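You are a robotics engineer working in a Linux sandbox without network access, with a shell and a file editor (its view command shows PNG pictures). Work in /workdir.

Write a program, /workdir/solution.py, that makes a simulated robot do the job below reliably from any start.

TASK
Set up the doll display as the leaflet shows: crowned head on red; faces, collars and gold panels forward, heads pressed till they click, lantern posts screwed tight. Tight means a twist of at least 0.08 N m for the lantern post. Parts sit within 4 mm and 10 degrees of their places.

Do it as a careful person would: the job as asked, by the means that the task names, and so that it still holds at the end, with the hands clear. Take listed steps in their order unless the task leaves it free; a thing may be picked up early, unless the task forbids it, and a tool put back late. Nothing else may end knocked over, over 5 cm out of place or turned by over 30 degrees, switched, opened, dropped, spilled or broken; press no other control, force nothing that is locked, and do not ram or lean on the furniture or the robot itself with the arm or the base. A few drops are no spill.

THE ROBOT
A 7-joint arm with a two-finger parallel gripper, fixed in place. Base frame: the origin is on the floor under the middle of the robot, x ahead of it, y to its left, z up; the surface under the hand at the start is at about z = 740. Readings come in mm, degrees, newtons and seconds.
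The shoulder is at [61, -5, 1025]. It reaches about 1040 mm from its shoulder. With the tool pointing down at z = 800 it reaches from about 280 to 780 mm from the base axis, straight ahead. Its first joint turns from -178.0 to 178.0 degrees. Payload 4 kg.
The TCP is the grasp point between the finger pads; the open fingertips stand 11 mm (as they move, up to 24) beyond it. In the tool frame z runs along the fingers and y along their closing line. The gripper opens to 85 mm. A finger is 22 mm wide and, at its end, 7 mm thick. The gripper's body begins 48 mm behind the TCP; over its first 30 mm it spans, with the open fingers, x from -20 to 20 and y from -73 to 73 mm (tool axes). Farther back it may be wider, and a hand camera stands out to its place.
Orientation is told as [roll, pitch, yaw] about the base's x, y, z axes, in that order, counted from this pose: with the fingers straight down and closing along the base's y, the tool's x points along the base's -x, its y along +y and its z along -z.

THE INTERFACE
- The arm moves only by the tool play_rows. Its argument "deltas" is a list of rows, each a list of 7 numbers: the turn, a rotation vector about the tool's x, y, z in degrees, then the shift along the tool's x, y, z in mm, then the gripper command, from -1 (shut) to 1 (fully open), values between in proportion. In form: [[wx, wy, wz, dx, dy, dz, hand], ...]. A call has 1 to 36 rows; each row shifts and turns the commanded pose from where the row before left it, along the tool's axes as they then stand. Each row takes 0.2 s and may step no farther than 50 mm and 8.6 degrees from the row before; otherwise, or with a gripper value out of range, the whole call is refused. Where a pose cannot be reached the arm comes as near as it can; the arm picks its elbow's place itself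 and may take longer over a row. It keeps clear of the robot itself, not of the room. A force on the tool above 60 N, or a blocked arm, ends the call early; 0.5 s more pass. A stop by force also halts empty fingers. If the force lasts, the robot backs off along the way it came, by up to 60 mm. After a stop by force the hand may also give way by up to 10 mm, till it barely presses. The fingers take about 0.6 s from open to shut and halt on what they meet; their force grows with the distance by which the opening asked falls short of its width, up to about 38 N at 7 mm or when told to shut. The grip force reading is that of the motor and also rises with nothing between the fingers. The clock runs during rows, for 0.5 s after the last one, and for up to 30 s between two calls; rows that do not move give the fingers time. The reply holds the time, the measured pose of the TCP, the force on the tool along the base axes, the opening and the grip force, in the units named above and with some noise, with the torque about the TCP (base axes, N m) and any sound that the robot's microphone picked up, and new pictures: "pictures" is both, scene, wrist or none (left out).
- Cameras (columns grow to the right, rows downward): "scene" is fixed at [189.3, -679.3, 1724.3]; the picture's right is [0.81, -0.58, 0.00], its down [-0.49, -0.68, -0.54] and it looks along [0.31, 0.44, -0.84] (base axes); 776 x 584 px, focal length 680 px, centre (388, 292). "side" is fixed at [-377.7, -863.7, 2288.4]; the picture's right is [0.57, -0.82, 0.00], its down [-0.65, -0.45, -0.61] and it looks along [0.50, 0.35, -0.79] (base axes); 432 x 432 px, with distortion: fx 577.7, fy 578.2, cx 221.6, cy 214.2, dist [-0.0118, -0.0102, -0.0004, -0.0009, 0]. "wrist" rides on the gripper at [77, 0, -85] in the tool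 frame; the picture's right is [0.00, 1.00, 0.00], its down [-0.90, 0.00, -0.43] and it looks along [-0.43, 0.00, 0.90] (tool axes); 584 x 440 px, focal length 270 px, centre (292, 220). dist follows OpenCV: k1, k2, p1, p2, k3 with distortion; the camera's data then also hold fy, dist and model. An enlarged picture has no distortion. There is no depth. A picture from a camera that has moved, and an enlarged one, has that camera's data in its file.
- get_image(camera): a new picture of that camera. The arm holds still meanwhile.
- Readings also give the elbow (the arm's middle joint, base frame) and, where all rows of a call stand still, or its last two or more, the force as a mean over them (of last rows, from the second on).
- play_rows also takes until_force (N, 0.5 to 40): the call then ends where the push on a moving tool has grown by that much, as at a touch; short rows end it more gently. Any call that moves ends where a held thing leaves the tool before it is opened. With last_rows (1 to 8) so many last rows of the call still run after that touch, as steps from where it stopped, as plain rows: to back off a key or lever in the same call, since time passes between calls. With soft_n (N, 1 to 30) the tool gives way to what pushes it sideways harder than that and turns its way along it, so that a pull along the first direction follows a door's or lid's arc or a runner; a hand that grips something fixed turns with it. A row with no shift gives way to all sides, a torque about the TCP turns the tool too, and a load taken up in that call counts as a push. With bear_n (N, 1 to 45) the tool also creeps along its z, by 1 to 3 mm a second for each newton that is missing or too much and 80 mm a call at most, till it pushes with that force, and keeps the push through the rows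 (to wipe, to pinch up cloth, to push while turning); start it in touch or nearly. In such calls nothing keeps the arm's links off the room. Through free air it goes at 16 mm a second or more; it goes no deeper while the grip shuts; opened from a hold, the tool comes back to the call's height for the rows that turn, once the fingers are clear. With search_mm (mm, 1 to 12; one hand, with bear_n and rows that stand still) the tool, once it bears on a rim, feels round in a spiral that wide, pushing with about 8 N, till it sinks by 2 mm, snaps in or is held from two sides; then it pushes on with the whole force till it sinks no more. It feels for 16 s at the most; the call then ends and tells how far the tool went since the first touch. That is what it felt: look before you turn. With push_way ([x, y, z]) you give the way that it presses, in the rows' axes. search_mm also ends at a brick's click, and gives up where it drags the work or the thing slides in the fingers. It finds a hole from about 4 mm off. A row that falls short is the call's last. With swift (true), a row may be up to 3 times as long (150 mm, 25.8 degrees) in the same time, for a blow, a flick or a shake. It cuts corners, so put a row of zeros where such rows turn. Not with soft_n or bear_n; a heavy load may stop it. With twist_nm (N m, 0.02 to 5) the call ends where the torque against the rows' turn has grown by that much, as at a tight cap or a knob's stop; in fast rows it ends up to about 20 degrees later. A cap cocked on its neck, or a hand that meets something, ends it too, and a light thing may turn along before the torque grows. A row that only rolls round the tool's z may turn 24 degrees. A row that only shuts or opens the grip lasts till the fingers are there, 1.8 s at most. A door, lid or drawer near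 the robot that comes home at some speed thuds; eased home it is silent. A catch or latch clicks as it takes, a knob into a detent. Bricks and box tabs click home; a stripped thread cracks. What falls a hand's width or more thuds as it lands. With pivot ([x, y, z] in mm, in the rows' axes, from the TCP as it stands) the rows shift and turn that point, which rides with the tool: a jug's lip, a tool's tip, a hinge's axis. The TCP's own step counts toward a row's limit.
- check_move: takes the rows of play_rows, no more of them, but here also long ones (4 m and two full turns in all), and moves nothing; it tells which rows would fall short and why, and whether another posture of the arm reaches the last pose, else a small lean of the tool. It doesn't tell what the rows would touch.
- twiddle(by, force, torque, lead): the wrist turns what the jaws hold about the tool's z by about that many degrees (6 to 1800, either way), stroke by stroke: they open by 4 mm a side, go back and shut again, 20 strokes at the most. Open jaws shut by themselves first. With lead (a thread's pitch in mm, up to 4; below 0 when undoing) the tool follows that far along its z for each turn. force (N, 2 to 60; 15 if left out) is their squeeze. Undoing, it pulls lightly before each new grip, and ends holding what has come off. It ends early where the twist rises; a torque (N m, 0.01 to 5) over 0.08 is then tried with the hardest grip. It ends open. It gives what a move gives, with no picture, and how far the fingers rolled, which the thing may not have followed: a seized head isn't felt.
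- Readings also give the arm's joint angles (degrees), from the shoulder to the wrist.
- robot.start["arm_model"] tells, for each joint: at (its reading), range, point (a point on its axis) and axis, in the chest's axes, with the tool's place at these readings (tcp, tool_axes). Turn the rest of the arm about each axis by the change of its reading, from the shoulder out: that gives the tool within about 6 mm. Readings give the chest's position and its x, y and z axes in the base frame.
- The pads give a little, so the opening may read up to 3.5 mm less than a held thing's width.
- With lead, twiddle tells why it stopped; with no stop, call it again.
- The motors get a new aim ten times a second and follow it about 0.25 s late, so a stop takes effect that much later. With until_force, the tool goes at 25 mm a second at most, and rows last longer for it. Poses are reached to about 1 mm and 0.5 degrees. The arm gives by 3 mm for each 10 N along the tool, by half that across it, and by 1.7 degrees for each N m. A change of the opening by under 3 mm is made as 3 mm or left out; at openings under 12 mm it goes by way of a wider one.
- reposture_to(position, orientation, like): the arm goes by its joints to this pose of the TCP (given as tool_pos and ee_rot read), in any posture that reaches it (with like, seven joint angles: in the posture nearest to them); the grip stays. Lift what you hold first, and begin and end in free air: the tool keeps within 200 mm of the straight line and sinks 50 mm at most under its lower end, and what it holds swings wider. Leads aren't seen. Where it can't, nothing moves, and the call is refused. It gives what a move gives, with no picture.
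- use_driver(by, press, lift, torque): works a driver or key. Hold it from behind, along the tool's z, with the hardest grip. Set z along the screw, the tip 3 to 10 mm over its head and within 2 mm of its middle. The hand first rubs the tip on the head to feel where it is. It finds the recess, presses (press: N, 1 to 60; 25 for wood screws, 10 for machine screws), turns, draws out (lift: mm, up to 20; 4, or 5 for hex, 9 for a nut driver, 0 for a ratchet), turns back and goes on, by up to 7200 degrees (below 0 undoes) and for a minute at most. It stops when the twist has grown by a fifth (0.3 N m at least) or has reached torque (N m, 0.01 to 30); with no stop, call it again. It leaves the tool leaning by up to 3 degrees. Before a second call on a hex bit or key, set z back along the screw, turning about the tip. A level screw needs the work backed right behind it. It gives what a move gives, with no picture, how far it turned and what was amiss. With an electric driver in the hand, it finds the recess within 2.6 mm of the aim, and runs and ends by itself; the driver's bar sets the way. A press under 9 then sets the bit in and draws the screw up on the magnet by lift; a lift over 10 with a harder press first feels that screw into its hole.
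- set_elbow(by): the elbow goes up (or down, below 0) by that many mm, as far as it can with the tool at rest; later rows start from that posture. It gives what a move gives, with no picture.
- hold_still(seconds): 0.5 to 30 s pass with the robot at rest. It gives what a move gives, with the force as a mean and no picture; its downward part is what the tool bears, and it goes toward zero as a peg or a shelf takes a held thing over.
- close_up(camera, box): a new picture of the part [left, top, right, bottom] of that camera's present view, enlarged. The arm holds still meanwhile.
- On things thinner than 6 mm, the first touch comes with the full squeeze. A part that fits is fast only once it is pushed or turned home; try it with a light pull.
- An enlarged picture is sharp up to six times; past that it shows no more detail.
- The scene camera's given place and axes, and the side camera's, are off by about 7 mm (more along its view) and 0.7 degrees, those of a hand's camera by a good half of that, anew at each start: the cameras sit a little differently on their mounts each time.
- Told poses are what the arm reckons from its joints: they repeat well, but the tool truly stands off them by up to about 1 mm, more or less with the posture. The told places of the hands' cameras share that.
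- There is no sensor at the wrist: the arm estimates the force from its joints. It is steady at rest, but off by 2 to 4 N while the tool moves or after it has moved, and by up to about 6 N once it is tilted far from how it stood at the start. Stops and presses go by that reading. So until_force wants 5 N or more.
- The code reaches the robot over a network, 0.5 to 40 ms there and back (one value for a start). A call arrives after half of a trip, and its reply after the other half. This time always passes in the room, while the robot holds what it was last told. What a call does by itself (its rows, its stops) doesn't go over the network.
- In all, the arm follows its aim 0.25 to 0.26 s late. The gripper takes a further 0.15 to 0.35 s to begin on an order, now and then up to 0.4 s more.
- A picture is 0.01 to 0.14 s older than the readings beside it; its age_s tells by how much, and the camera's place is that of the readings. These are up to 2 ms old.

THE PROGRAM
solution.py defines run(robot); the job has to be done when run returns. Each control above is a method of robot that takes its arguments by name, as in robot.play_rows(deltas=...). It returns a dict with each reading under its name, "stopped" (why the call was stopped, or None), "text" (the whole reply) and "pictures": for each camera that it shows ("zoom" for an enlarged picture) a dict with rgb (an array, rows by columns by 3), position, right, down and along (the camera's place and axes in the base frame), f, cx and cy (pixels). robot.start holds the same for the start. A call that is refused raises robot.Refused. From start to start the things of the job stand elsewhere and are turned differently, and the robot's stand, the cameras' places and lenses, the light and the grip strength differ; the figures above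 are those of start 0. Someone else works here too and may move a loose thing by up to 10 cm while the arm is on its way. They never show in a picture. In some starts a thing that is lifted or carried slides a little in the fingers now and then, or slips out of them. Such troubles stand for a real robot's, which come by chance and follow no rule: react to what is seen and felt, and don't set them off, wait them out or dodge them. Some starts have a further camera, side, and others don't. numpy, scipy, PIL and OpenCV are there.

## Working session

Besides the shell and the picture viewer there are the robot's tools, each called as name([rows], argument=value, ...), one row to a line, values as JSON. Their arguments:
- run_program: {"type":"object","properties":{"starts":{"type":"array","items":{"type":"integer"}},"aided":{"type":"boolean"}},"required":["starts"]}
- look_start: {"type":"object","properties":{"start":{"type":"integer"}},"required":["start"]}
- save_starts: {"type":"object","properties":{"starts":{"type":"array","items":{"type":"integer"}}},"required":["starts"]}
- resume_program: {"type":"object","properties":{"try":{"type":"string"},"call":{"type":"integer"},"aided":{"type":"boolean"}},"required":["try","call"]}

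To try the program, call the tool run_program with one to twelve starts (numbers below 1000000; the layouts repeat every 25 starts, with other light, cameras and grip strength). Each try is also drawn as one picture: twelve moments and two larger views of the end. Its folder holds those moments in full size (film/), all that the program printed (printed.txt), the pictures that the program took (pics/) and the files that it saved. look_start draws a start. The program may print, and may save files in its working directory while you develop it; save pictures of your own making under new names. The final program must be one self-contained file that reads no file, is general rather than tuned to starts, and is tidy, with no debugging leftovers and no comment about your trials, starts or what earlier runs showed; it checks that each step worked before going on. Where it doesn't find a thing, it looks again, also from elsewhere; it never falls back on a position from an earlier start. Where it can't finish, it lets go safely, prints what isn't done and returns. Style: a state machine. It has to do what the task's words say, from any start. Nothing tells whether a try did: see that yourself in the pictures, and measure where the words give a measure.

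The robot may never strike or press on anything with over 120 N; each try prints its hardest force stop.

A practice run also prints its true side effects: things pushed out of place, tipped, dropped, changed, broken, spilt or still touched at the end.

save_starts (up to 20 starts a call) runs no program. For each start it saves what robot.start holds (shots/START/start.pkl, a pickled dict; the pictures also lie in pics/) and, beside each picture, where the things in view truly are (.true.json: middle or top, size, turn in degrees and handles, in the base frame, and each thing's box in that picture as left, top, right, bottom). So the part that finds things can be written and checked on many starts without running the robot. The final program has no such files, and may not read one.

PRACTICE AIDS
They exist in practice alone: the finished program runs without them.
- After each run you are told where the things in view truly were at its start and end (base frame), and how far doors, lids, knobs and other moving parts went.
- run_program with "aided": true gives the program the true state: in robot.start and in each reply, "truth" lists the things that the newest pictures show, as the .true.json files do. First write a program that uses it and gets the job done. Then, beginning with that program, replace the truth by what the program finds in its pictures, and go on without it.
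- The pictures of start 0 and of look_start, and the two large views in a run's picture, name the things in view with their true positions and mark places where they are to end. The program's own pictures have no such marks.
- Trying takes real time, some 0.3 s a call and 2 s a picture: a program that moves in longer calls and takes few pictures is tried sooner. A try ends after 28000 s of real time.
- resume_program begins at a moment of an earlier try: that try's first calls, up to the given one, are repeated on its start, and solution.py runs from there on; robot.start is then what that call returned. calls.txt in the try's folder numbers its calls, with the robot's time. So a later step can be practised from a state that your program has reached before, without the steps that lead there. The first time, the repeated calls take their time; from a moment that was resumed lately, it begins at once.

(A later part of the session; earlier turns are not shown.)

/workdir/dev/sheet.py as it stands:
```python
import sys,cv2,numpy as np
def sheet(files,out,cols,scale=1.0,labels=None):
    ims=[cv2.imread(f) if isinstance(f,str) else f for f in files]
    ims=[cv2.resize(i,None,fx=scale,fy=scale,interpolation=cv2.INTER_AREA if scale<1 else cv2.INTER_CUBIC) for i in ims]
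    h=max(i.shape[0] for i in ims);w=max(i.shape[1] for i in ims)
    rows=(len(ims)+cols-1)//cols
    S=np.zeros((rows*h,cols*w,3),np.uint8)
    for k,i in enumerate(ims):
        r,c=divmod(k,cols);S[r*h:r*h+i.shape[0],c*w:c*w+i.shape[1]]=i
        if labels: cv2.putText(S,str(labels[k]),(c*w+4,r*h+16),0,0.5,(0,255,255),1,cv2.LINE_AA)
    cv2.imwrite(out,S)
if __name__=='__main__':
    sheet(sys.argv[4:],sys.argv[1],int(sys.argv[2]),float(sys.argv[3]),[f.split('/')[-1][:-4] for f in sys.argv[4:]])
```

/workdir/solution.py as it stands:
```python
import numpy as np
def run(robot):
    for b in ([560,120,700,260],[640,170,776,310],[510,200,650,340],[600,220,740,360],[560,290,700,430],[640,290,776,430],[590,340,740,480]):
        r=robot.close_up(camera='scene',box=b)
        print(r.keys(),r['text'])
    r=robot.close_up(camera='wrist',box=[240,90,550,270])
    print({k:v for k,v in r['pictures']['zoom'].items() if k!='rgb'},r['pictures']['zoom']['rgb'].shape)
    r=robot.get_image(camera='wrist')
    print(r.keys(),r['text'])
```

run_program(starts=[0])

```text
start 0: the program ran to its end; ended at 0 s after 9 calls; force stops 0; side effects: none; picture: runs/004_start0/film.png
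truly, at the start (base frame, mm): doll plinth middle [561.0, -25.0, 768.0], turned -93.0 degrees; screen panel middle [524.0, 215.0, 806.0], turned -91.0 degrees; screen panel middle [574.0, 214.0, 806.0], turned -91.0 degrees; screen panel middle [624.0, 214.0, 806.0], turned -91.0 degrees; rush mat middle [399.0, -148.0, 747.0], turned -124.0 degrees; blue doll body middle [461.0, 368.0, 761.0], turned -108.0 degrees; tree tub middle [470.0, -246.0, 753.0], turned -126.0 degrees; green toy tree middle [641.0, -446.0, 775.0], turned 40.0 degrees; lantern globe middle [743.0, -135.0, 757.0], turned 59.0 degrees; rush mat middle [373.0, 174.0, 747.0], turned -149.0 degrees; red doll body middle [612.0, 368.0, 761.0], turned -112.0 degrees; tree tub middle [379.0, -289.0, 753.0], turned -85.0 degrees; pink toy tree middle [413.0, -52.0, 775.0], turned 61.0 degrees; lantern globe middle [341.0, -32.0, 757.0], turned -2.0 degrees; capped doll head middle [447.0, -441.0, 754.0], turned 18.0 degrees; lantern post middle [642.0, -355.0, 752.0], turned 171.0 degrees
truly, at the end (base frame, mm): doll plinth middle [561.0, -25.0, 768.0], turned -93.0 degrees; screen panel middle [524.0, 215.0, 806.0], turned -91.0 degrees; screen panel middle [574.0, 214.0, 806.0], turned -91.0 degrees; screen panel middle [624.0, 214.0, 806.0], turned -91.0 degrees; rush mat middle [399.0, -148.0, 747.0], turned -124.0 degrees; blue doll body middle [461.0, 368.0, 761.0], turned -108.0 degrees; tree tub middle [470.0, -246.0, 753.0], turned -126.0 degrees; green toy tree middle [641.0, -446.0, 775.0], turned 40.0 degrees; lantern globe middle [743.0, -135.0, 757.0], turned 59.0 degrees; rush mat middle [373.0, 174.0, 747.0], turned -149.0 degrees; red doll body middle [612.0, 368.0, 761.0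], turned -112.0 degrees; tree tub middle [379.0, -289.0, 753.0], turned -85.0 degrees; pink toy tree middle [413.0, -52.0, 775.0], turned 61.0 degrees; lantern globe middle [341.0, -32.0, 757.0], turned -2.0 degrees; capped doll head middle [447.0, -441.0, 754.0], turned 18.0 degrees; lantern post middle [642.0, -355.0, 752.0], turned 171.0 degrees
dict_keys(['stopped', 'text', '4.17 times; it has an f, cx and cy of its own', 'pictures']) 4.17 times; it has an f, cx and cy of its own
dict_keys(['stopped', 'text', '4.17 times; it has an f, cx and cy of its own', 'pictures']) 4.17 times; it has an f, cx and cy of its own
dict_keys(['stopped', 'text', '4.17 times; it has an f, cx and cy of its own', 'pictures']) 4.17 times; it has an f, cx and cy of its own
dict_keys(['stopped', 'text', '4.17 times; it has an f, cx and cy of its own', 'pictures']) 4.17 times; it has an f, cx and cy of its own
dict_keys(['stopped', 'text', '4.17 times; it has an f, cx and cy of its own', 'pictures']) 4.17 times; it has an f, cx and cy of its own
dict_keys(['stopped', 'text', '4.17 times; it has an f, cx and cy of its own', 'pictures']) 4.17 times; it has an f, cx and cy of its own
dict_keys(['stopped', 'text', '4.17 times; it has an f, cx and cy of its own', 'pictures']) 4.17 times; it has an f, cx and cy of its own
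{'position': array([ 450.1, -127.9, 1070.7]), 'right': array([ 0.0011,  1.    , -0.0012]), 'down': array([ 9.025e-01, -5.000e-04,  4.307e-01]), 'along': array([ 0.4307, -0.0016, -0.9025]), 'f': 507.7, 'cx': 98.0, 'cy': 295.4, 'age_s': 0.099} (440, 584, 3)
dict_keys(['stopped', 'text', 'taken', 'pictures']) taken
```

```bash
cd /workdir && python3 dev/sheet.py tmp/a.png 2 1 runs/004_start0/pics/00[1-4]_zoom.png;  python3 dev/sheet.py tmp/b.png 2 1 runs/004_start0/pics/00[5-8]_zoom.png
```

```text
(no output)
```

View /workdir/tmp/a.png

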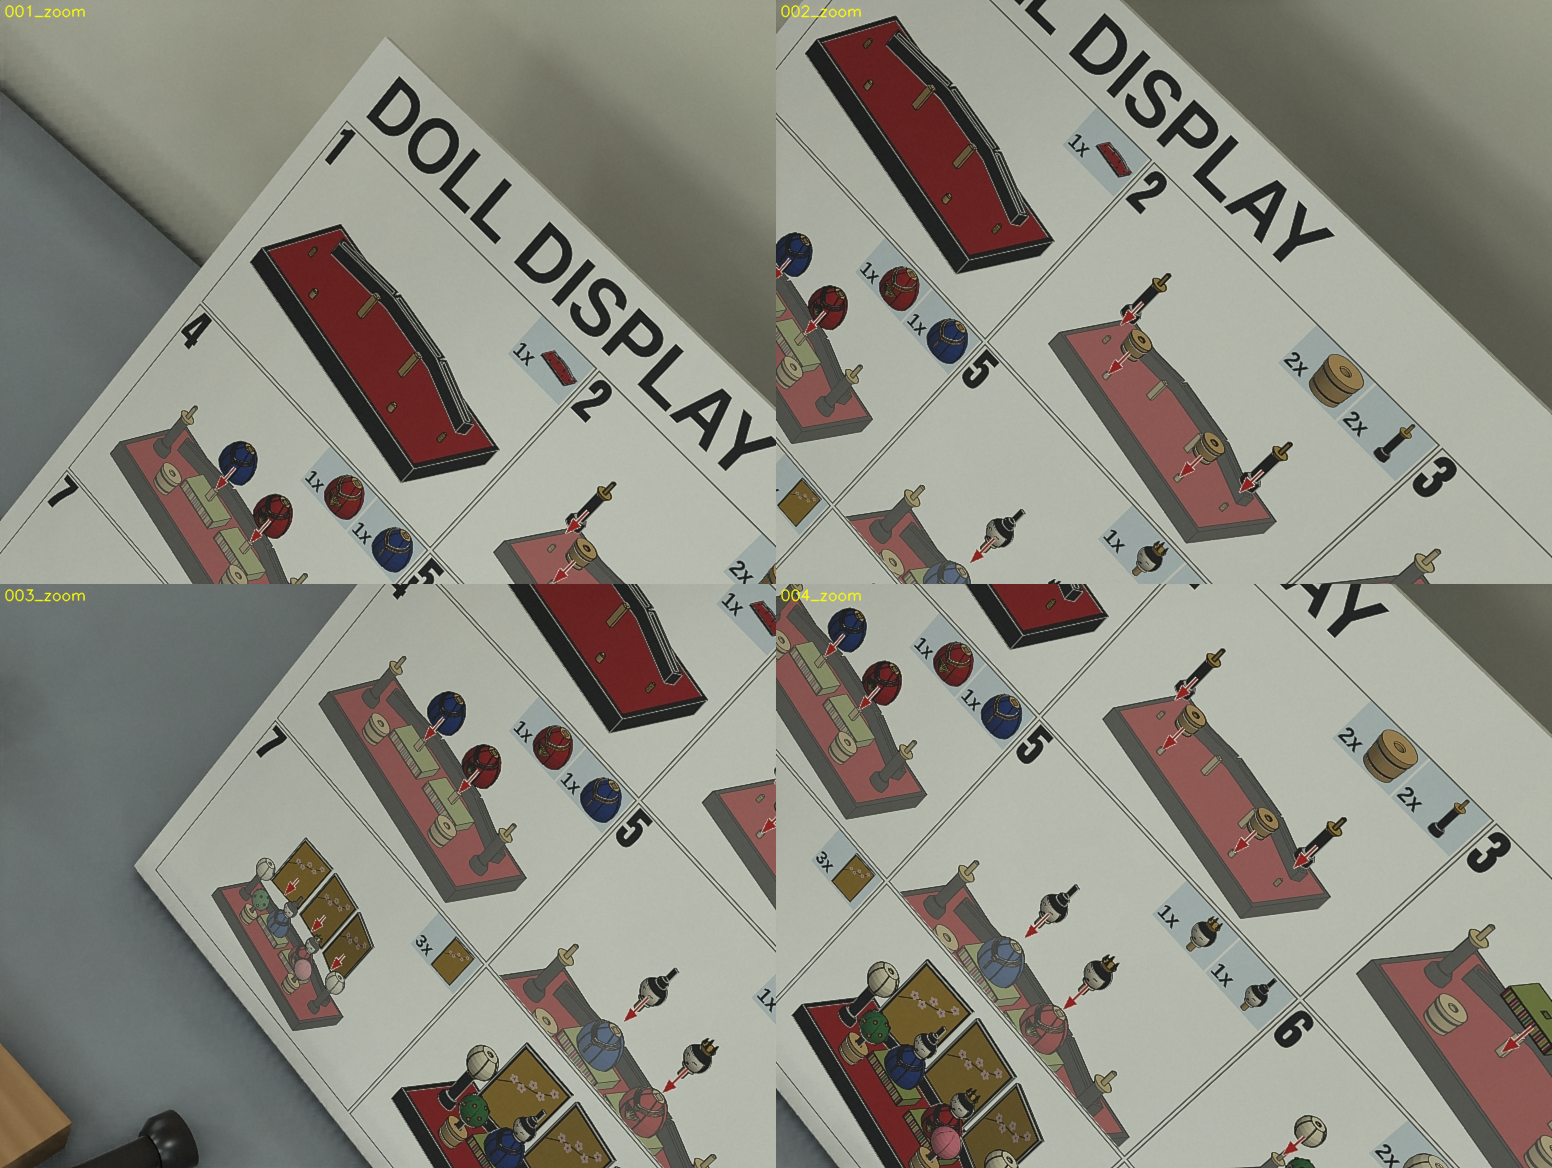

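View /workdir/tmp/b.png

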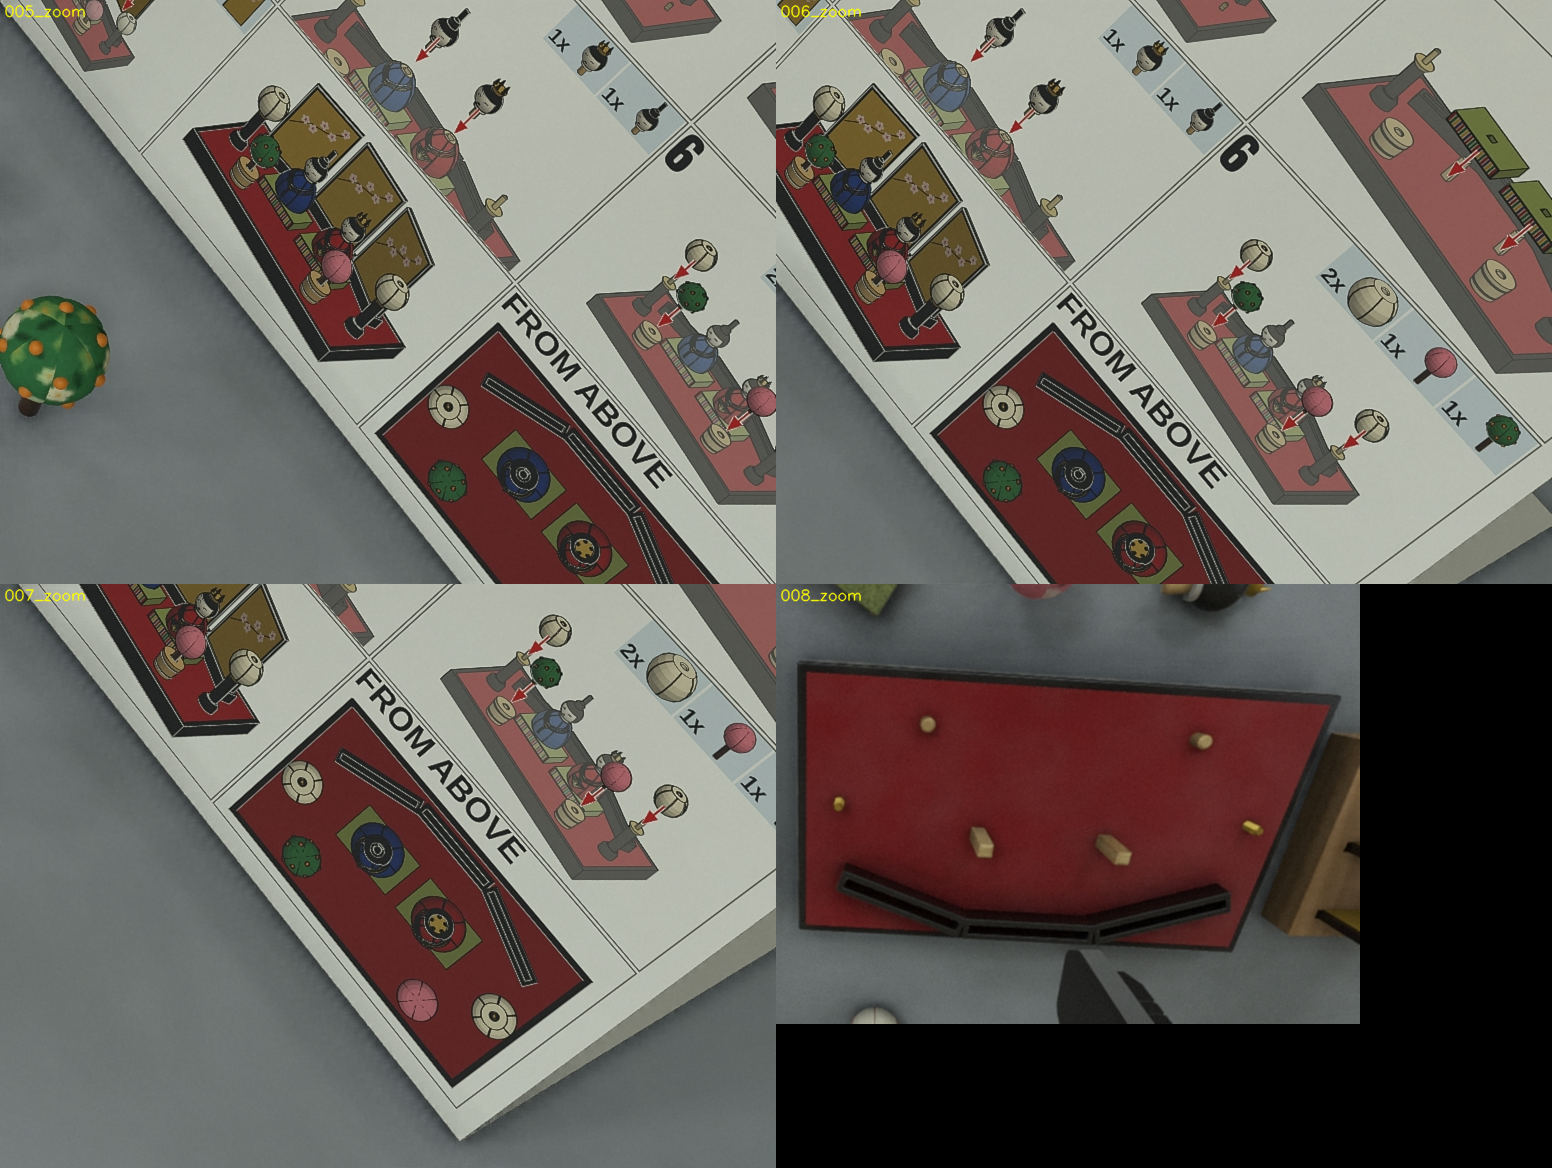

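```bash
cd /workdir && cat > dev/leaf.py <<'E'
import cv2,numpy as np,sys
sys.path.insert(0,'dev')
from sheet import sheet
ref=cv2.imread('shots/7/pics/000_scene.png')
# rectify by SIFT-free approach: threshold the white sheet
outs=[]
ref=cv2.imread('shots/9/pics/000_scene.png')
src=np.float32([[510,55],[776,115],[730,356],[443,253]])
H0=cv2.getPerspectiveTransform(src,np.float32([[0,0],[460,0],[460,400],[0,400]]))
R=cv2.warpPerspective(ref,H0,(460,400),flags=cv2.INTER_CUBIC)
s=cv2.AffineFeature_create(cv2.SIFT_create())
k0,d0=s.detectAndCompute(R,None)
for i in range(25):
    im=cv2.imread(f'shots/{i}/pics/000_scene.png')
    im2=cv2.resize(im,None,fx=2,fy=2,interpolation=cv2.INTER_CUBIC)
    k,d=cv2.SIFT_create().detectAndCompute(im2,None)
    m=cv2.FlannBasedMatcher().knnMatch(d,d0,k=1)
    m=sorted([a[0] for a in m],key=lambda a:a.distance)[:150]
    H,inl=cv2.findHomography(np.float32([k[a.queryIdx].pt for a in m]),np.float32([k0[a.trainIdx].pt for a in m]),cv2.RANSAC,4)
    outs.append(cv2.warpPerspective(im2,H,(460,400),flags=cv2.INTER_CUBIC)[130:,:])
sheet(outs,'tmp/a.png',5,0.8,list(range(25)))
E
python3 dev/leaf.py
```

```text
(no output)
```

View /workdir/tmp/a.png

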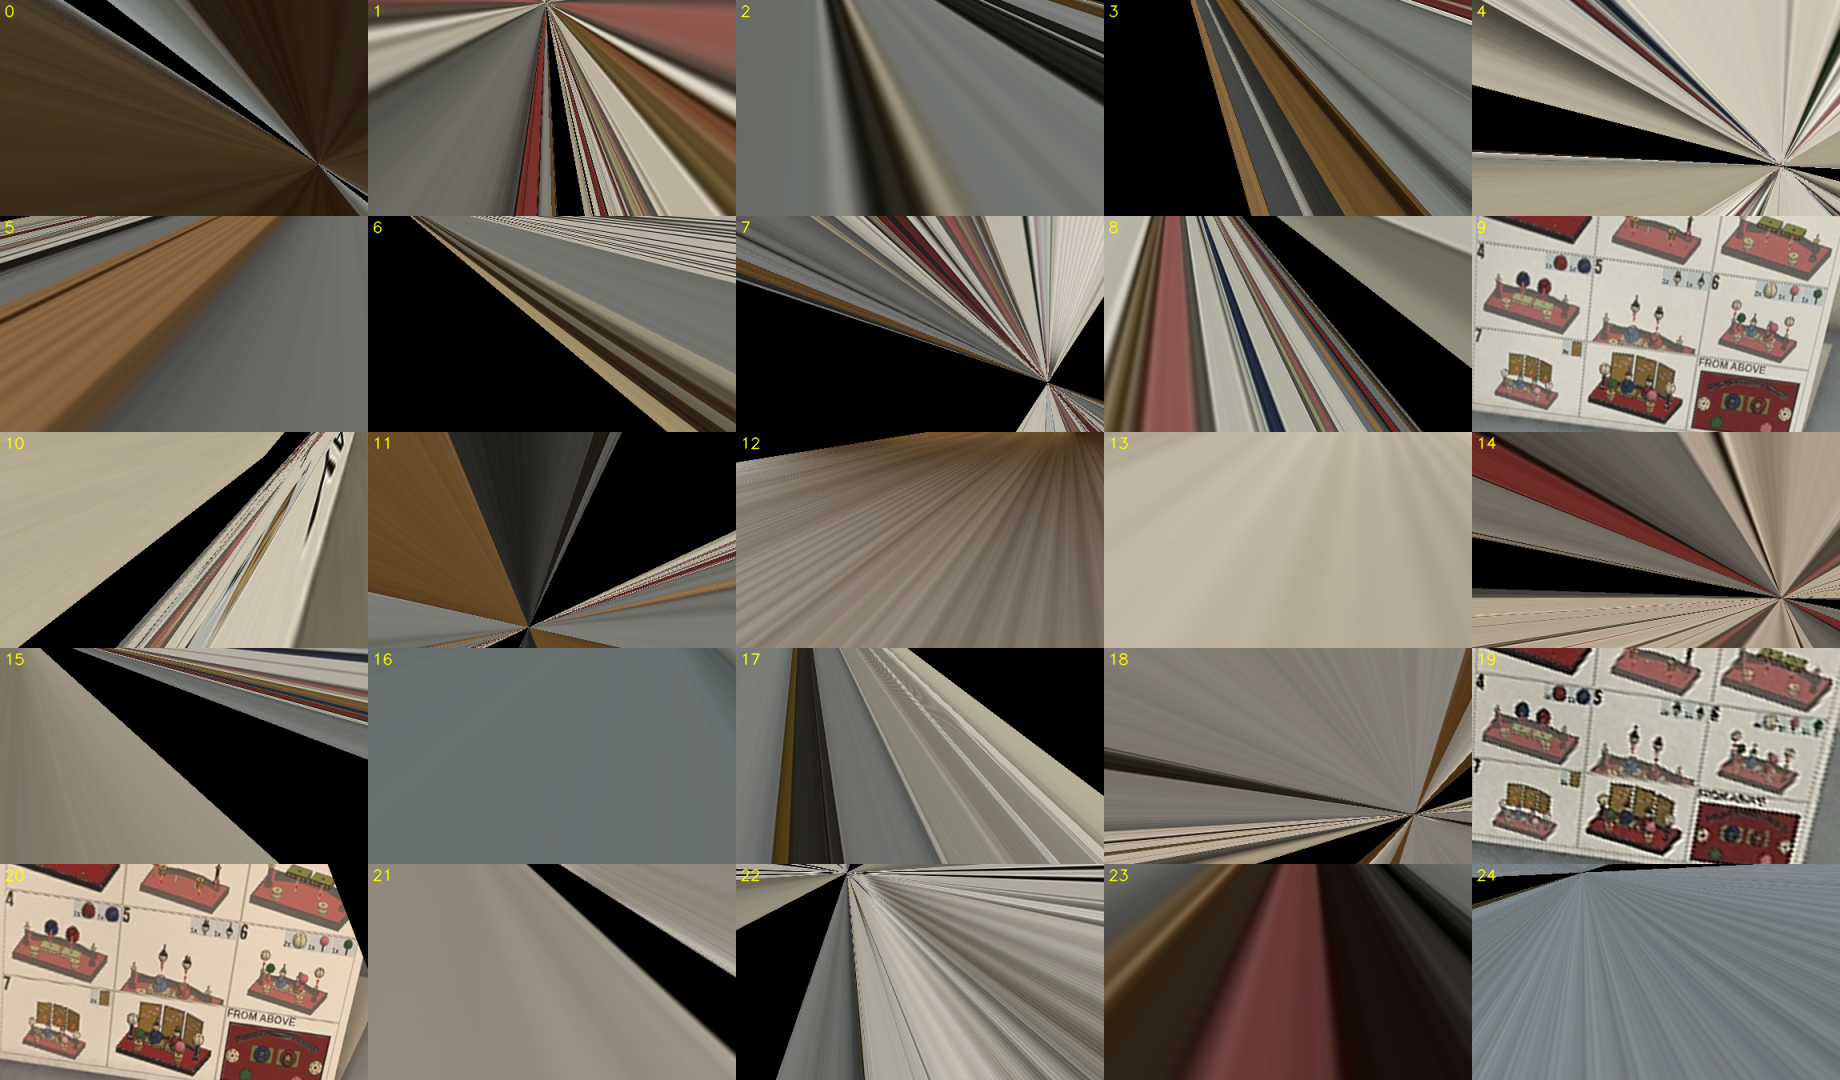

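```bash
cd /workdir && cat > dev/leaf.py <<'E'
import cv2,numpy as np,sys
sys.path.insert(0,'dev')
from sheet import sheet
outs=[]
ref=cv2.imread('shots/9/pics/000_scene.png')
src=np.float32([[510,55],[776,115],[730,356],[443,253]])
H0=cv2.getPerspectiveTransform(src,np.float32([[0,0],[460,0],[460,400],[0,400]]))
R=cv2.warpPerspective(ref,H0,(460,400),flags=cv2.INTER_CUBIC)
k0,d0=cv2.SIFT_create().detectAndCompute(R,None)
s=cv2.AffineFeature_create(cv2.SIFT_create(),2)
for i in range(25):
    im=cv2.imread(f'shots/{i}/pics/000_scene.png')
    k,d=s.detectAndCompute(im,None)
    m=cv2.BFMatcher().knnMatch(d,d0,k=2)
    m=[a[0] for a in m if a[0].distance<0.7*a[1].distance]
    H,inl=cv2.findHomography(np.float32([k[a.queryIdx].pt for a in m]),np.float32([k0[a.trainIdx].pt for a in m]),cv2.USAC_MAGSAC,3)
    outs.append(cv2.warpPerspective(im,H,(460,400),flags=cv2.INTER_CUBIC)[150:,:])
sheet(outs,'tmp/a.png',5,0.7,list(range(25)))
E
python3 dev/leaf.py
```

```text
(no output)
```

View /workdir/tmp/a.png

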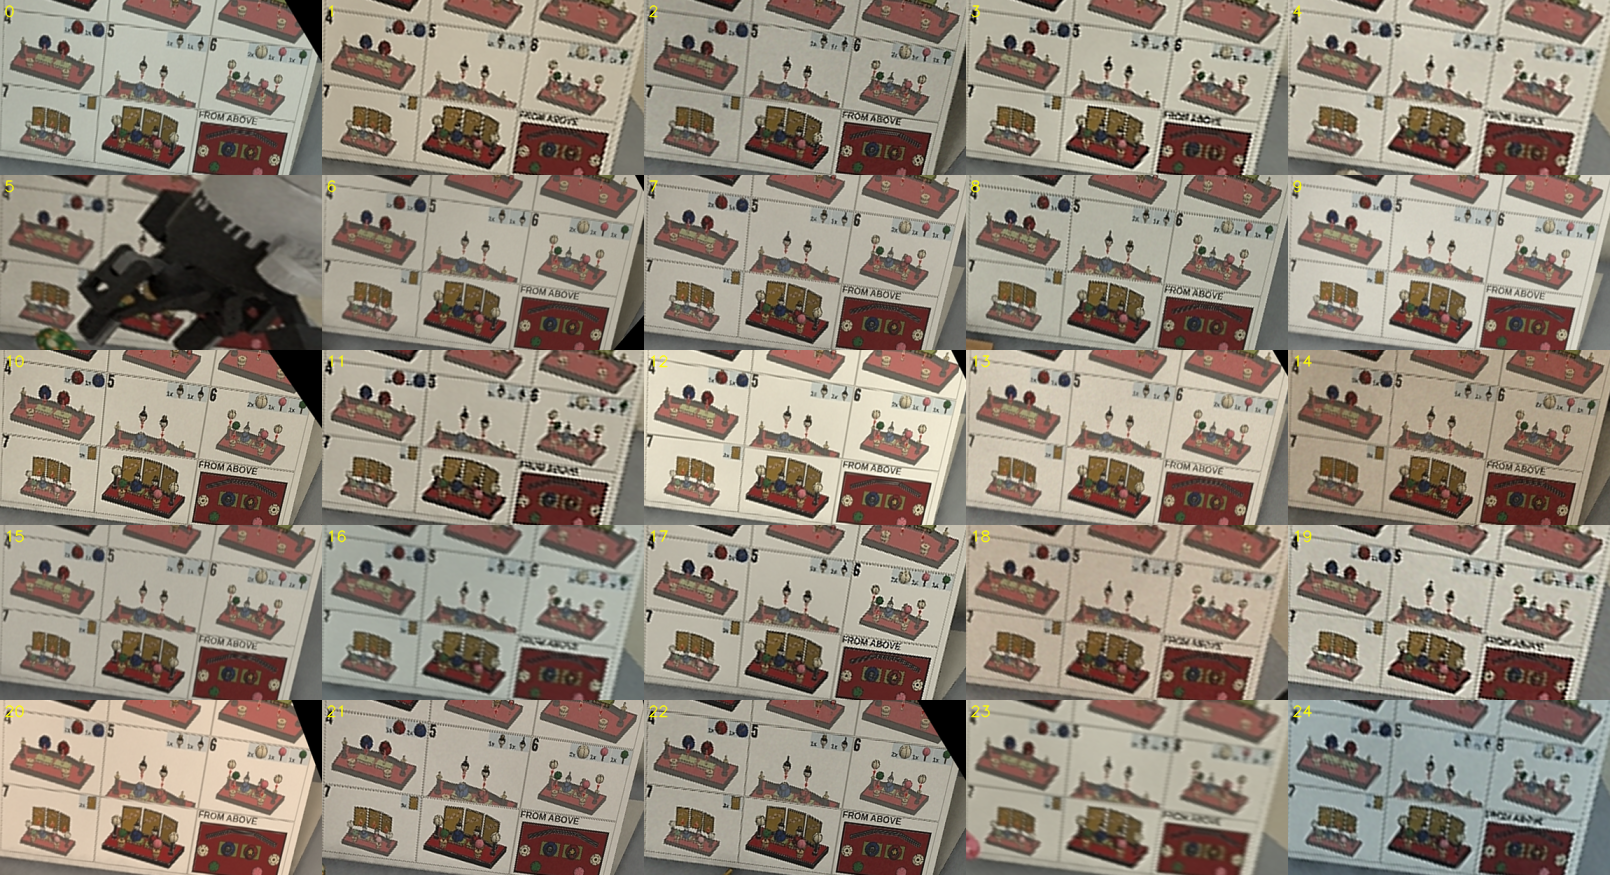

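```bash
cd /workdir && cat > dev/lib0.py <<'E'
import numpy as np, time, os, pickle
from scipy.spatial.transform import Rotation as Rot
R0=np.diag([-1.,1.,-1.])
def rz(a): return Rot.from_euler('z',a,degrees=True).as_matrix()
def ry(a): return Rot.from_euler('y',a,degrees=True).as_matrix()
def rx(a): return Rot.from_euler('x',a,degrees=True).as_matrix()
def rpy2R(r): return Rot.from_euler('xyz',r,degrees=True).as_matrix()@R0
def R2rpy(R): return Rot.from_matrix(R@R0).as_euler('xyz',degrees=True)
def down(yaw,tilt=0): return rz(yaw)@ry(tilt)@R0
CAM=np.array([77.,0,-85])
def proj(p,X):
    d=np.asarray(X,float)-p['position']
    z=d@p['along']
    return np.stack([p['cx']+p['f']*(d@p['right'])/z,p['cy']+p['f']*(d@p['down'])/z],-1)
def onplane(p,u,v,z):
    d=p['along']+(u-p['cx'])/p['f']*p['right']+(v-p['cy'])/p['f']*p['down']
    return p['position']+d*(z-p['position'][2])/d[2]
class Arm:
    def __init__(s,robot):
        s.r=robot; s.take(robot.start); s.sync(); s.hand=1.0
    def take(s,r):
        s.last=r; s.p=np.array(r['tool_pos']); s.R=rpy2R(r['ee_rot']); s.q=np.array(r['joint angles'])
    def sync(s): s.cp=s.p.copy(); s.cR=s.R.copy()
    def rows(s,p,R,step=45,ang=8,hand=None):
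        if hand is not None: s.hand=hand
        rv=Rot.from_matrix(s.cR.T@R).as_rotvec(degrees=True)
        n=max(1,int(np.ceil(max(np.linalg.norm(p-s.cp)/step,np.linalg.norm(rv)/ang))))
        out=[];Rc=s.cR
        for i in range(n):
            out.append([*map(float,rv/n),*map(float,Rc.T@(p-s.cp)/n),float(s.hand)])
            Rc=Rc@Rot.from_rotvec(rv/n,degrees=True).as_matrix()
        return out
    def go(s,p,R=None,step=45,ang=8,hand=None,still=0,tag='',**kw):
        p=np.array(p,float); R=s.cR if R is None else R
        rows=s.rows(p,R,step,ang,hand)+[[0,0,0,0,0,0,float(s.hand)]]*still
        for i in range(0,len(rows),36):
            r=s.r.play_rows(deltas=rows[i:i+36],**kw); s.take(r)
            if r['stopped']: break
        s.cp,s.cR=p,R
        if r['stopped'] or kw.get('bear_n') or kw.get('soft_n'): s.sync()
        print(tag,'t',r['clock'],'aim',np.round(p,1),'err',np.round(s.p-p,1),'rot',np.round(Rot.from_matrix(s.R@R.T).as_rotvec(degrees=True),1),'F',r['contact_force'],'T',r['torque'],'gap',r['finger_gap'],r['grasp_force'],'q',r['joint angles'],'STOP '+str(r['stopped']) if r['stopped'] else '',[ (k,v) for k,v in r.items() if k not in ('stopped','text','clock','tool_pos','ee_rot','contact_force','torque','finger_gap','grasp_force','joint angles','elbow','chest position','chest axes','pictures','truth')])
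        return r
    def grip(s,gap,tag='grip'):
        return s.go(s.cp,hand=-1+2*gap/85,tag=tag)
    def zoom(s,X,rad,cam=None):
        p=dict(position=s.p+s.R@CAM,right=s.R@[0,1,0],down=s.R@[-.9025,0,-.4308],along=s.R@[-.4308,0,.9025],f=269.5,cx=292,cy=220) if cam is None else s.r.start['pictures'][cam]
        u,v=proj(p,X); h=p['f']*rad/((np.array(X)-p['position'])@p['along'])
        W,H=2*p['cx'],2*p['cy']
        b=[max(0,u-h*4/3),max(0,v-h),min(W,u+h*4/3),min(H,v+h)]
        return s.r.close_up(camera=cam or 'wrist',box=[int(x) for x in b])['pictures']['zoom']
E
cat > dev/e1.py <<'E'
def run(robot):
    print(os.getcwd(),os.listdir('.'),os.path.exists('/workdir/dev'),os.cpu_count())
    t0=time.time()
    a=Arm(robot)
    sc=robot.start['pictures']['scene']
    crown=onplane(sc,263,238,754); post2=onplane(sc,403,478,752); block=onplane(sc,457,322,760)
    print(crown,post2,block)
    def look(X,rad,yaw=0,h=110,off=0):
        X=np.array(X,float); R=down(yaw)
        p=X-R@[77-off,0,0]; p[2]=X[2]+h
        a.go(p,R)
        a.zoom(X,rad)
        print(time.time()-t0)
    for X,rad in (([470,-246,753],35),([399,-148,747],50),([413,-52,785],40),(crown,45),([341,-32,757],35),(post2,55),([447,-441,754],45),([642,-355,752],55),(block,80)):
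        look(X,rad,h=120)
    look([561,-25,760],130,h=160)
    a.go(a.cp+[0,0,60])
    look([574,214,800],100,h=180)
    look([461,368,770],40,h=200)
    look([461,368,770],40,h=100)
    print(a.last['text'])
    print(robot.check_move(deltas=[[0,0,90,0,0,0,1],[0,0,90,0,0,0,1],[0,0,90,0,0,0,1]]))
    print(robot.check_move(deltas=[[0,0,-90,0,0,0,1],[0,0,-90,0,0,0,1],[0,0,-90,0,0,0,1]]))
E
cat dev/lib0.py dev/e1.py > solution.py
```

```text
(no output)
```

run_program(starts=[0])

```text
start 0: the program ran to its end; ended at 26 s after 29 calls; force stops 0; side effects: none; picture: runs/005_start0/film.png
truly, at the start (base frame, mm): doll plinth middle [561.0, -25.0, 768.0], turned -93.0 degrees; screen panel middle [524.0, 215.0, 806.0], turned -91.0 degrees; screen panel middle [574.0, 214.0, 806.0], turned -91.0 degrees; screen panel middle [624.0, 214.0, 806.0], turned -91.0 degrees; rush mat middle [399.0, -148.0, 747.0], turned -124.0 degrees; blue doll body middle [461.0, 368.0, 761.0], turned -108.0 degrees; tree tub middle [470.0, -246.0, 753.0], turned -126.0 degrees; green toy tree middle [641.0, -446.0, 775.0], turned 40.0 degrees; lantern globe middle [743.0, -135.0, 757.0], turned 59.0 degrees; rush mat middle [373.0, 174.0, 747.0], turned -149.0 degrees; red doll body middle [612.0, 368.0, 761.0], turned -112.0 degrees; tree tub middle [379.0, -289.0, 753.0], turned -85.0 degrees; pink toy tree middle [413.0, -52.0, 775.0], turned 61.0 degrees; lantern globe middle [341.0, -32.0, 757.0], turned -2.0 degrees; capped doll head middle [447.0, -441.0, 754.0], turned 18.0 degrees; lantern post middle [642.0, -355.0, 752.0], turned 171.0 degrees
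truly, at the end (base frame, mm): doll plinth middle [561.0, -25.0, 768.0], turned -93.0 degrees; screen panel middle [524.0, 215.0, 806.0], turned -91.0 degrees; screen panel middle [574.0, 214.0, 806.0], turned -91.0 degrees; screen panel middle [624.0, 214.0, 806.0], turned -91.0 degrees; rush mat middle [399.0, -148.0, 747.0], turned -124.0 degrees; blue doll body middle [461.0, 368.0, 761.0], turned -108.0 degrees; tree tub middle [470.0, -246.0, 753.0], turned -126.0 degrees; green toy tree middle [641.0, -446.0, 775.0], turned 40.0 degrees; lantern globe middle [743.0, -135.0, 757.0], turned 59.0 degrees; rush mat middle [373.0, 174.0, 747.0], turned -149.0 degrees; red doll body middle [612.0, 368.0, 761.0], turned -112.0 degrees; tree tub middle [379.0, -289.0, 753.0], turned -85.0 degrees; pink toy tree middle [413.0, -52.0, 775.0], turned 61.0 degrees; lantern globe middle [341.0, -32.0, 757.0], turned -2.0 degrees; capped doll head middle [447.0, -441.0, 754.0], turned 18.0 degrees; lantern post middle [642.0, -355.0, 752.0], turned 171.0 degrees
out the tool's z of", [30.0, -320.0])]
15.246917963027954
 t 17.3 aim [ 684.5 -288.1  880. ] err [-41.8 -15.    0.7] rot [-0.5 -0.4 -0. ] F [-1.8, -0.4, 0.1] T [0.03, -0.37, -0.16] gap 85.2 0.0 q [-13.9, 58.6, 39.6, 48.5, -33.3, 80.8, -137.2]  [("joints allow a turn about the tool's z of", [40.0, -340.0])]
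17.776663064956665
 t 19.9 aim [638. -25. 920.] err [-41.8 -15.7  -1.7] rot [-0.2 -0.4 -0.1] F [-0.4, -0.8, -0.5] T [0.2, -0.17, -0.23] gap 85.2 0.1 q [19.2, 41.3, 43.0, 79.8, -28.6, 69.6, -153.7]  [("joints allow a turn about the tool's z of", [40.0, -360.0])]
20.290120124816895
 t 20.9 aim [638. -25. 980.] err [-41.5 -15.5  -1.7] rot [-0.2 -0.5 -0. ] F [-0.7, -0.7, -0.5] T [0.03, -0.27, -0.14] gap 85.2 0.1 q [19.4, 38.1, 44.5, 73.6, -26.1, 78.0, -156.0]  [("joints allow a turn about the tool's z of", [40.0, -360.0])]
 t 22.6 aim [651. 214. 980.] err [-42.2 -14.7  -2.9] rot [-0.5 -0.4 -0. ] F [-2.3, -0.1, -1.4] T [-0.1, -0.45, -0.1] gap 85.2 0.0 q [45.0, 48.9, 59.7, 61.5, -40.2, 88.4, -175.7]  [("joints allow a turn about the tool's z of", [0.0, -360.0])]
23.67957592010498
 t 24.3 aim [538. 368. 970.] err [-41.4 -15.5  -3.2] rot [-0.4 -0.7 -0.1] F [0.2, -0.7, 0.4] T [0.04, -0.09, -0.12] gap 85.2 0.0 q [70.6, 72.5, 111.6, 69.4, -79.6, 115.0, -175.4]  [("joints allow a turn about the tool's z of", [0.0, -360.0])]
25.400155305862427
 t 26.2 aim [538. 368. 870.] err [-40.8 -15.4  -3.5] rot [-0.2 -0.4 -0.1] F [-1.0, -1.3, 0.4] T [0.23, -0.28, -0.22] gap 85.2 0.0 q [73.8, 74.7, 97.0, 78.4, -76.1, 99.2, -173.4]  [("joints allow a turn about the tool's z of", [0.0, -360.0])]
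27.832736015319824
clock: 26.2
tool_pos: [497.2, 352.6, 866.5]
ee_rot: [-0.2, -0.4, -0.1]
contact_force: [-1.0, -1.3, 0.4]
torque: [0.23, -0.28, -0.22]
finger_gap: 85.2
grasp_force: 0.0
joint angles: [73.8, 74.7, 97.0, 78.4, -76.1, 99.2, -173.4]
elbow: [186.1, 388.0, 1130.1]
joints allow a turn about the tool's z of: [0.0, -360.0]
chest position: [-0.1, 0.0, 1024.7]
chest axes: [[1.0, 0.0, 0.0], [0.0, 1.0, 0.0], [0.0, 0.0, 1.0]]
{'stopped': None, 'text': 'would fall short: row 1, 2 (row 1: joint 7 at its end (1 is at the shoulder); short by 0.0 mm and 87.0 degrees; another posture of the arm reaches the last pose)', 'would fall short': 'row 1, 2 (row 1: joint 7 at its end (1 is at the shoulder); short by 0.0 mm and 87.0 degrees; another posture of the arm reaches the last pose)', 'pictures': {}}
{'stopped': None, 'text': 'every row is in reach', 'every row is in reach': '', 'pictures': {}}
```

```bash
cd /workdir && cut -c1-330 runs/005_start0/printed.txt | head -22;  python3 dev/sheet.py tmp/a.png 3 1 runs/005_start0/pics/00[1-9]_zoom.png runs/005_start0/pics/01[0-3]_zoom.png
```

```text
/workdir/runs/005_start0 ['.link', 'solution.py', 'printed.txt', 'pics'] True 2
[436.42556066  51.52420967 754.        ] [ 384.33187986 -443.34342596  752.        ] [ 607.45567473 -288.08327427  760.        ]
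 t 2.1 aim [ 547. -246.  873.] err [-0.5  0.3  0.4] rot [0. 0. 0.] F [-0.6, -1.0, 0.5] T [0.07, -0.11, -0.19] gap 85.2 0.1 q [-5.9, 44.6, 38.2, 81.0, -28.8, 64.3, -131.3]  [("joints allow a turn about the tool's z of", [60.0, -360.0])]
1.9044713973999023
 t 4.0 aim [ 476. -148.  867.] err [ 0.  -0.4  0.1] rot [0. 0. 0.] F [0.5, 0.8, 0.1] T [-0.15, -0.02, -0.07] gap 85.2 0.0 q [7.1, 34.1, 40.2, 103.7, -27.2, 52.3, -134.7]  [("joints allow a turn about the tool's z of", [70.0, -360.0])]
3.7499072551727295
 t 5.2 aim [490. -52. 905.] err [ 0.  -0.1  1.2] rot [-0.1  0.   0. ] F [-2.1, -1.1, -0.3] T [0.17, -0.39, -0.08] gap 85.2 0.2 q [22.5, 29.7, 43.1, 102.5, -23.7, 57.2, -150.0]  [("joints allow a turn about the tool's z of", [60.0, -360.0])]
5.480646371841431
 t 6.3 aim [513.4  51.5 874. ] err [ 0.5 -0.4  0.1] rot [-0.2  0.1  0. ] F [-1.6, -1.8, 0.4] T [0.23, -0.32, -0.12] gap 85.2 0.0 q [33.3, 35.2, 41.0, 100.1, -27.2, 55.1, -161.5]  [("joints allow a turn about the tool's z of", [50.0, -360.0])]
6.99233341217041
 t 7.5 aim [418. -32. 877.] err [-0.2 -0.9  0.4] rot [ 0.2 -0.2  0. ] F [-1.3, 0.1, 0.0] T [-0.09, -0.22, -0.08] gap 85.2 0.3 q [27.5, 24.3, 44.1, 118.4, -23.8, 46.1, -149.0]  [("joints allow a turn about the tool's z of", [70.0, -360.0])]
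8.308125972747803
 t 10.7 aim [ 461.3 -443.3  872. ] err [-0.6  1.7  0.6] rot [0. 0. 0.] F [-2.6, -0.5, 0.9] T [0.09, -0.49, -0.2] gap 85.2 0.0 q [-30.1, 50.9, 38.2, 67.7, -30.4, 71.1, -112.7]  [("joints allow a turn about the tool's z of", [70.0, -330.0])]
10.97701096534729
 t 12.4 aim [ 524. -441.  874.] err [-0.9  0.7  1. ] rot [0. 0. 0.] F [-0.4, 0.0, 0.5] T [0.04, -0.13, -0.21] gap 85.2 0.0 q [-29.3, 56.3, 37.7, 54.4, -31.4, 77.7, -120.1]  [("joints allow a turn about the tool's z of", [60.0, -330.0])]
12.940672636032104
 t 15.4 aim [ 719. -355.  872.] err [-41.6 -15.7   0.3] rot [-0.4 -0.2 -0.1] F [-1.9, -1.7, 0.7] T [0.33, -0.32, -0.06] gap 85.2 0.1 q [-30.2, 76.3, 38.8, 2.2, -38.2, 101.6, -148.5]  [('out of reach, approached as far as the arm can', 'row 5 (row 5: joint 4 at its end (1 is at the shoulder); short by 44.0 mm and 0.0 degrees)'), 
15.246917963027954
 t 17.3 aim [ 684.5 -288.1  880. ] err [-41.8 -15.    0.7] rot [-0.5 -0.4 -0. ] F [-1.8, -0.4, 0.1] T [0.03, -0.37, -0.16] gap 85.2 0.0 q [-13.9, 58.6, 39.6, 48.5, -33.3, 80.8, -137.2]  [("joints allow a turn about the tool's z of", [40.0, -340.0])]
17.776663064956665
 t 19.9 aim [638. -25. 920.] err [-41.8 -15.7  -1.7] rot [-0.2 -0.4 -0.1] F [-0.4, -0.8, -0.5] T [0.2, -0.17, -0.23] gap 85.2 0.1 q [19.2, 41.3, 43.0, 79.8, -28.6, 69.6, -153.7]  [("joints allow a turn about the tool's z of", [40.0, -360.0])]
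20.290120124816895
```

View /workdir/tmp/a.png

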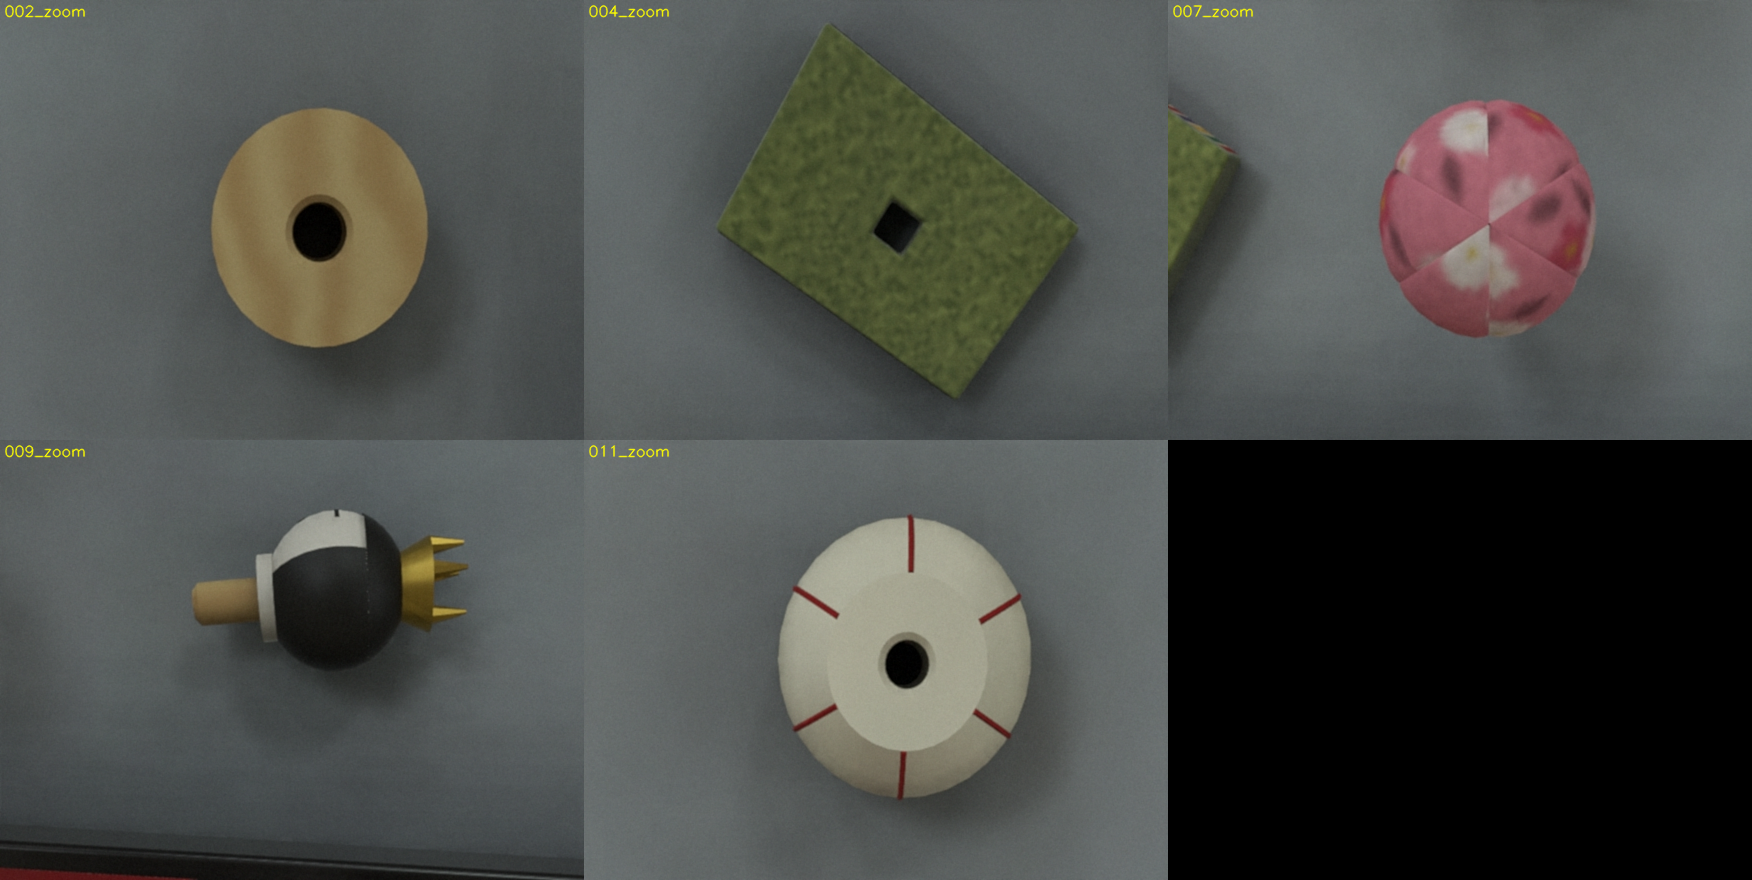

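```bash
cd /workdir && ls runs/005_start0/pics/*zoom.png | tail -8 | xargs python3 dev/sheet.py tmp/a.png 3 1 
```

```text
(no output)
```

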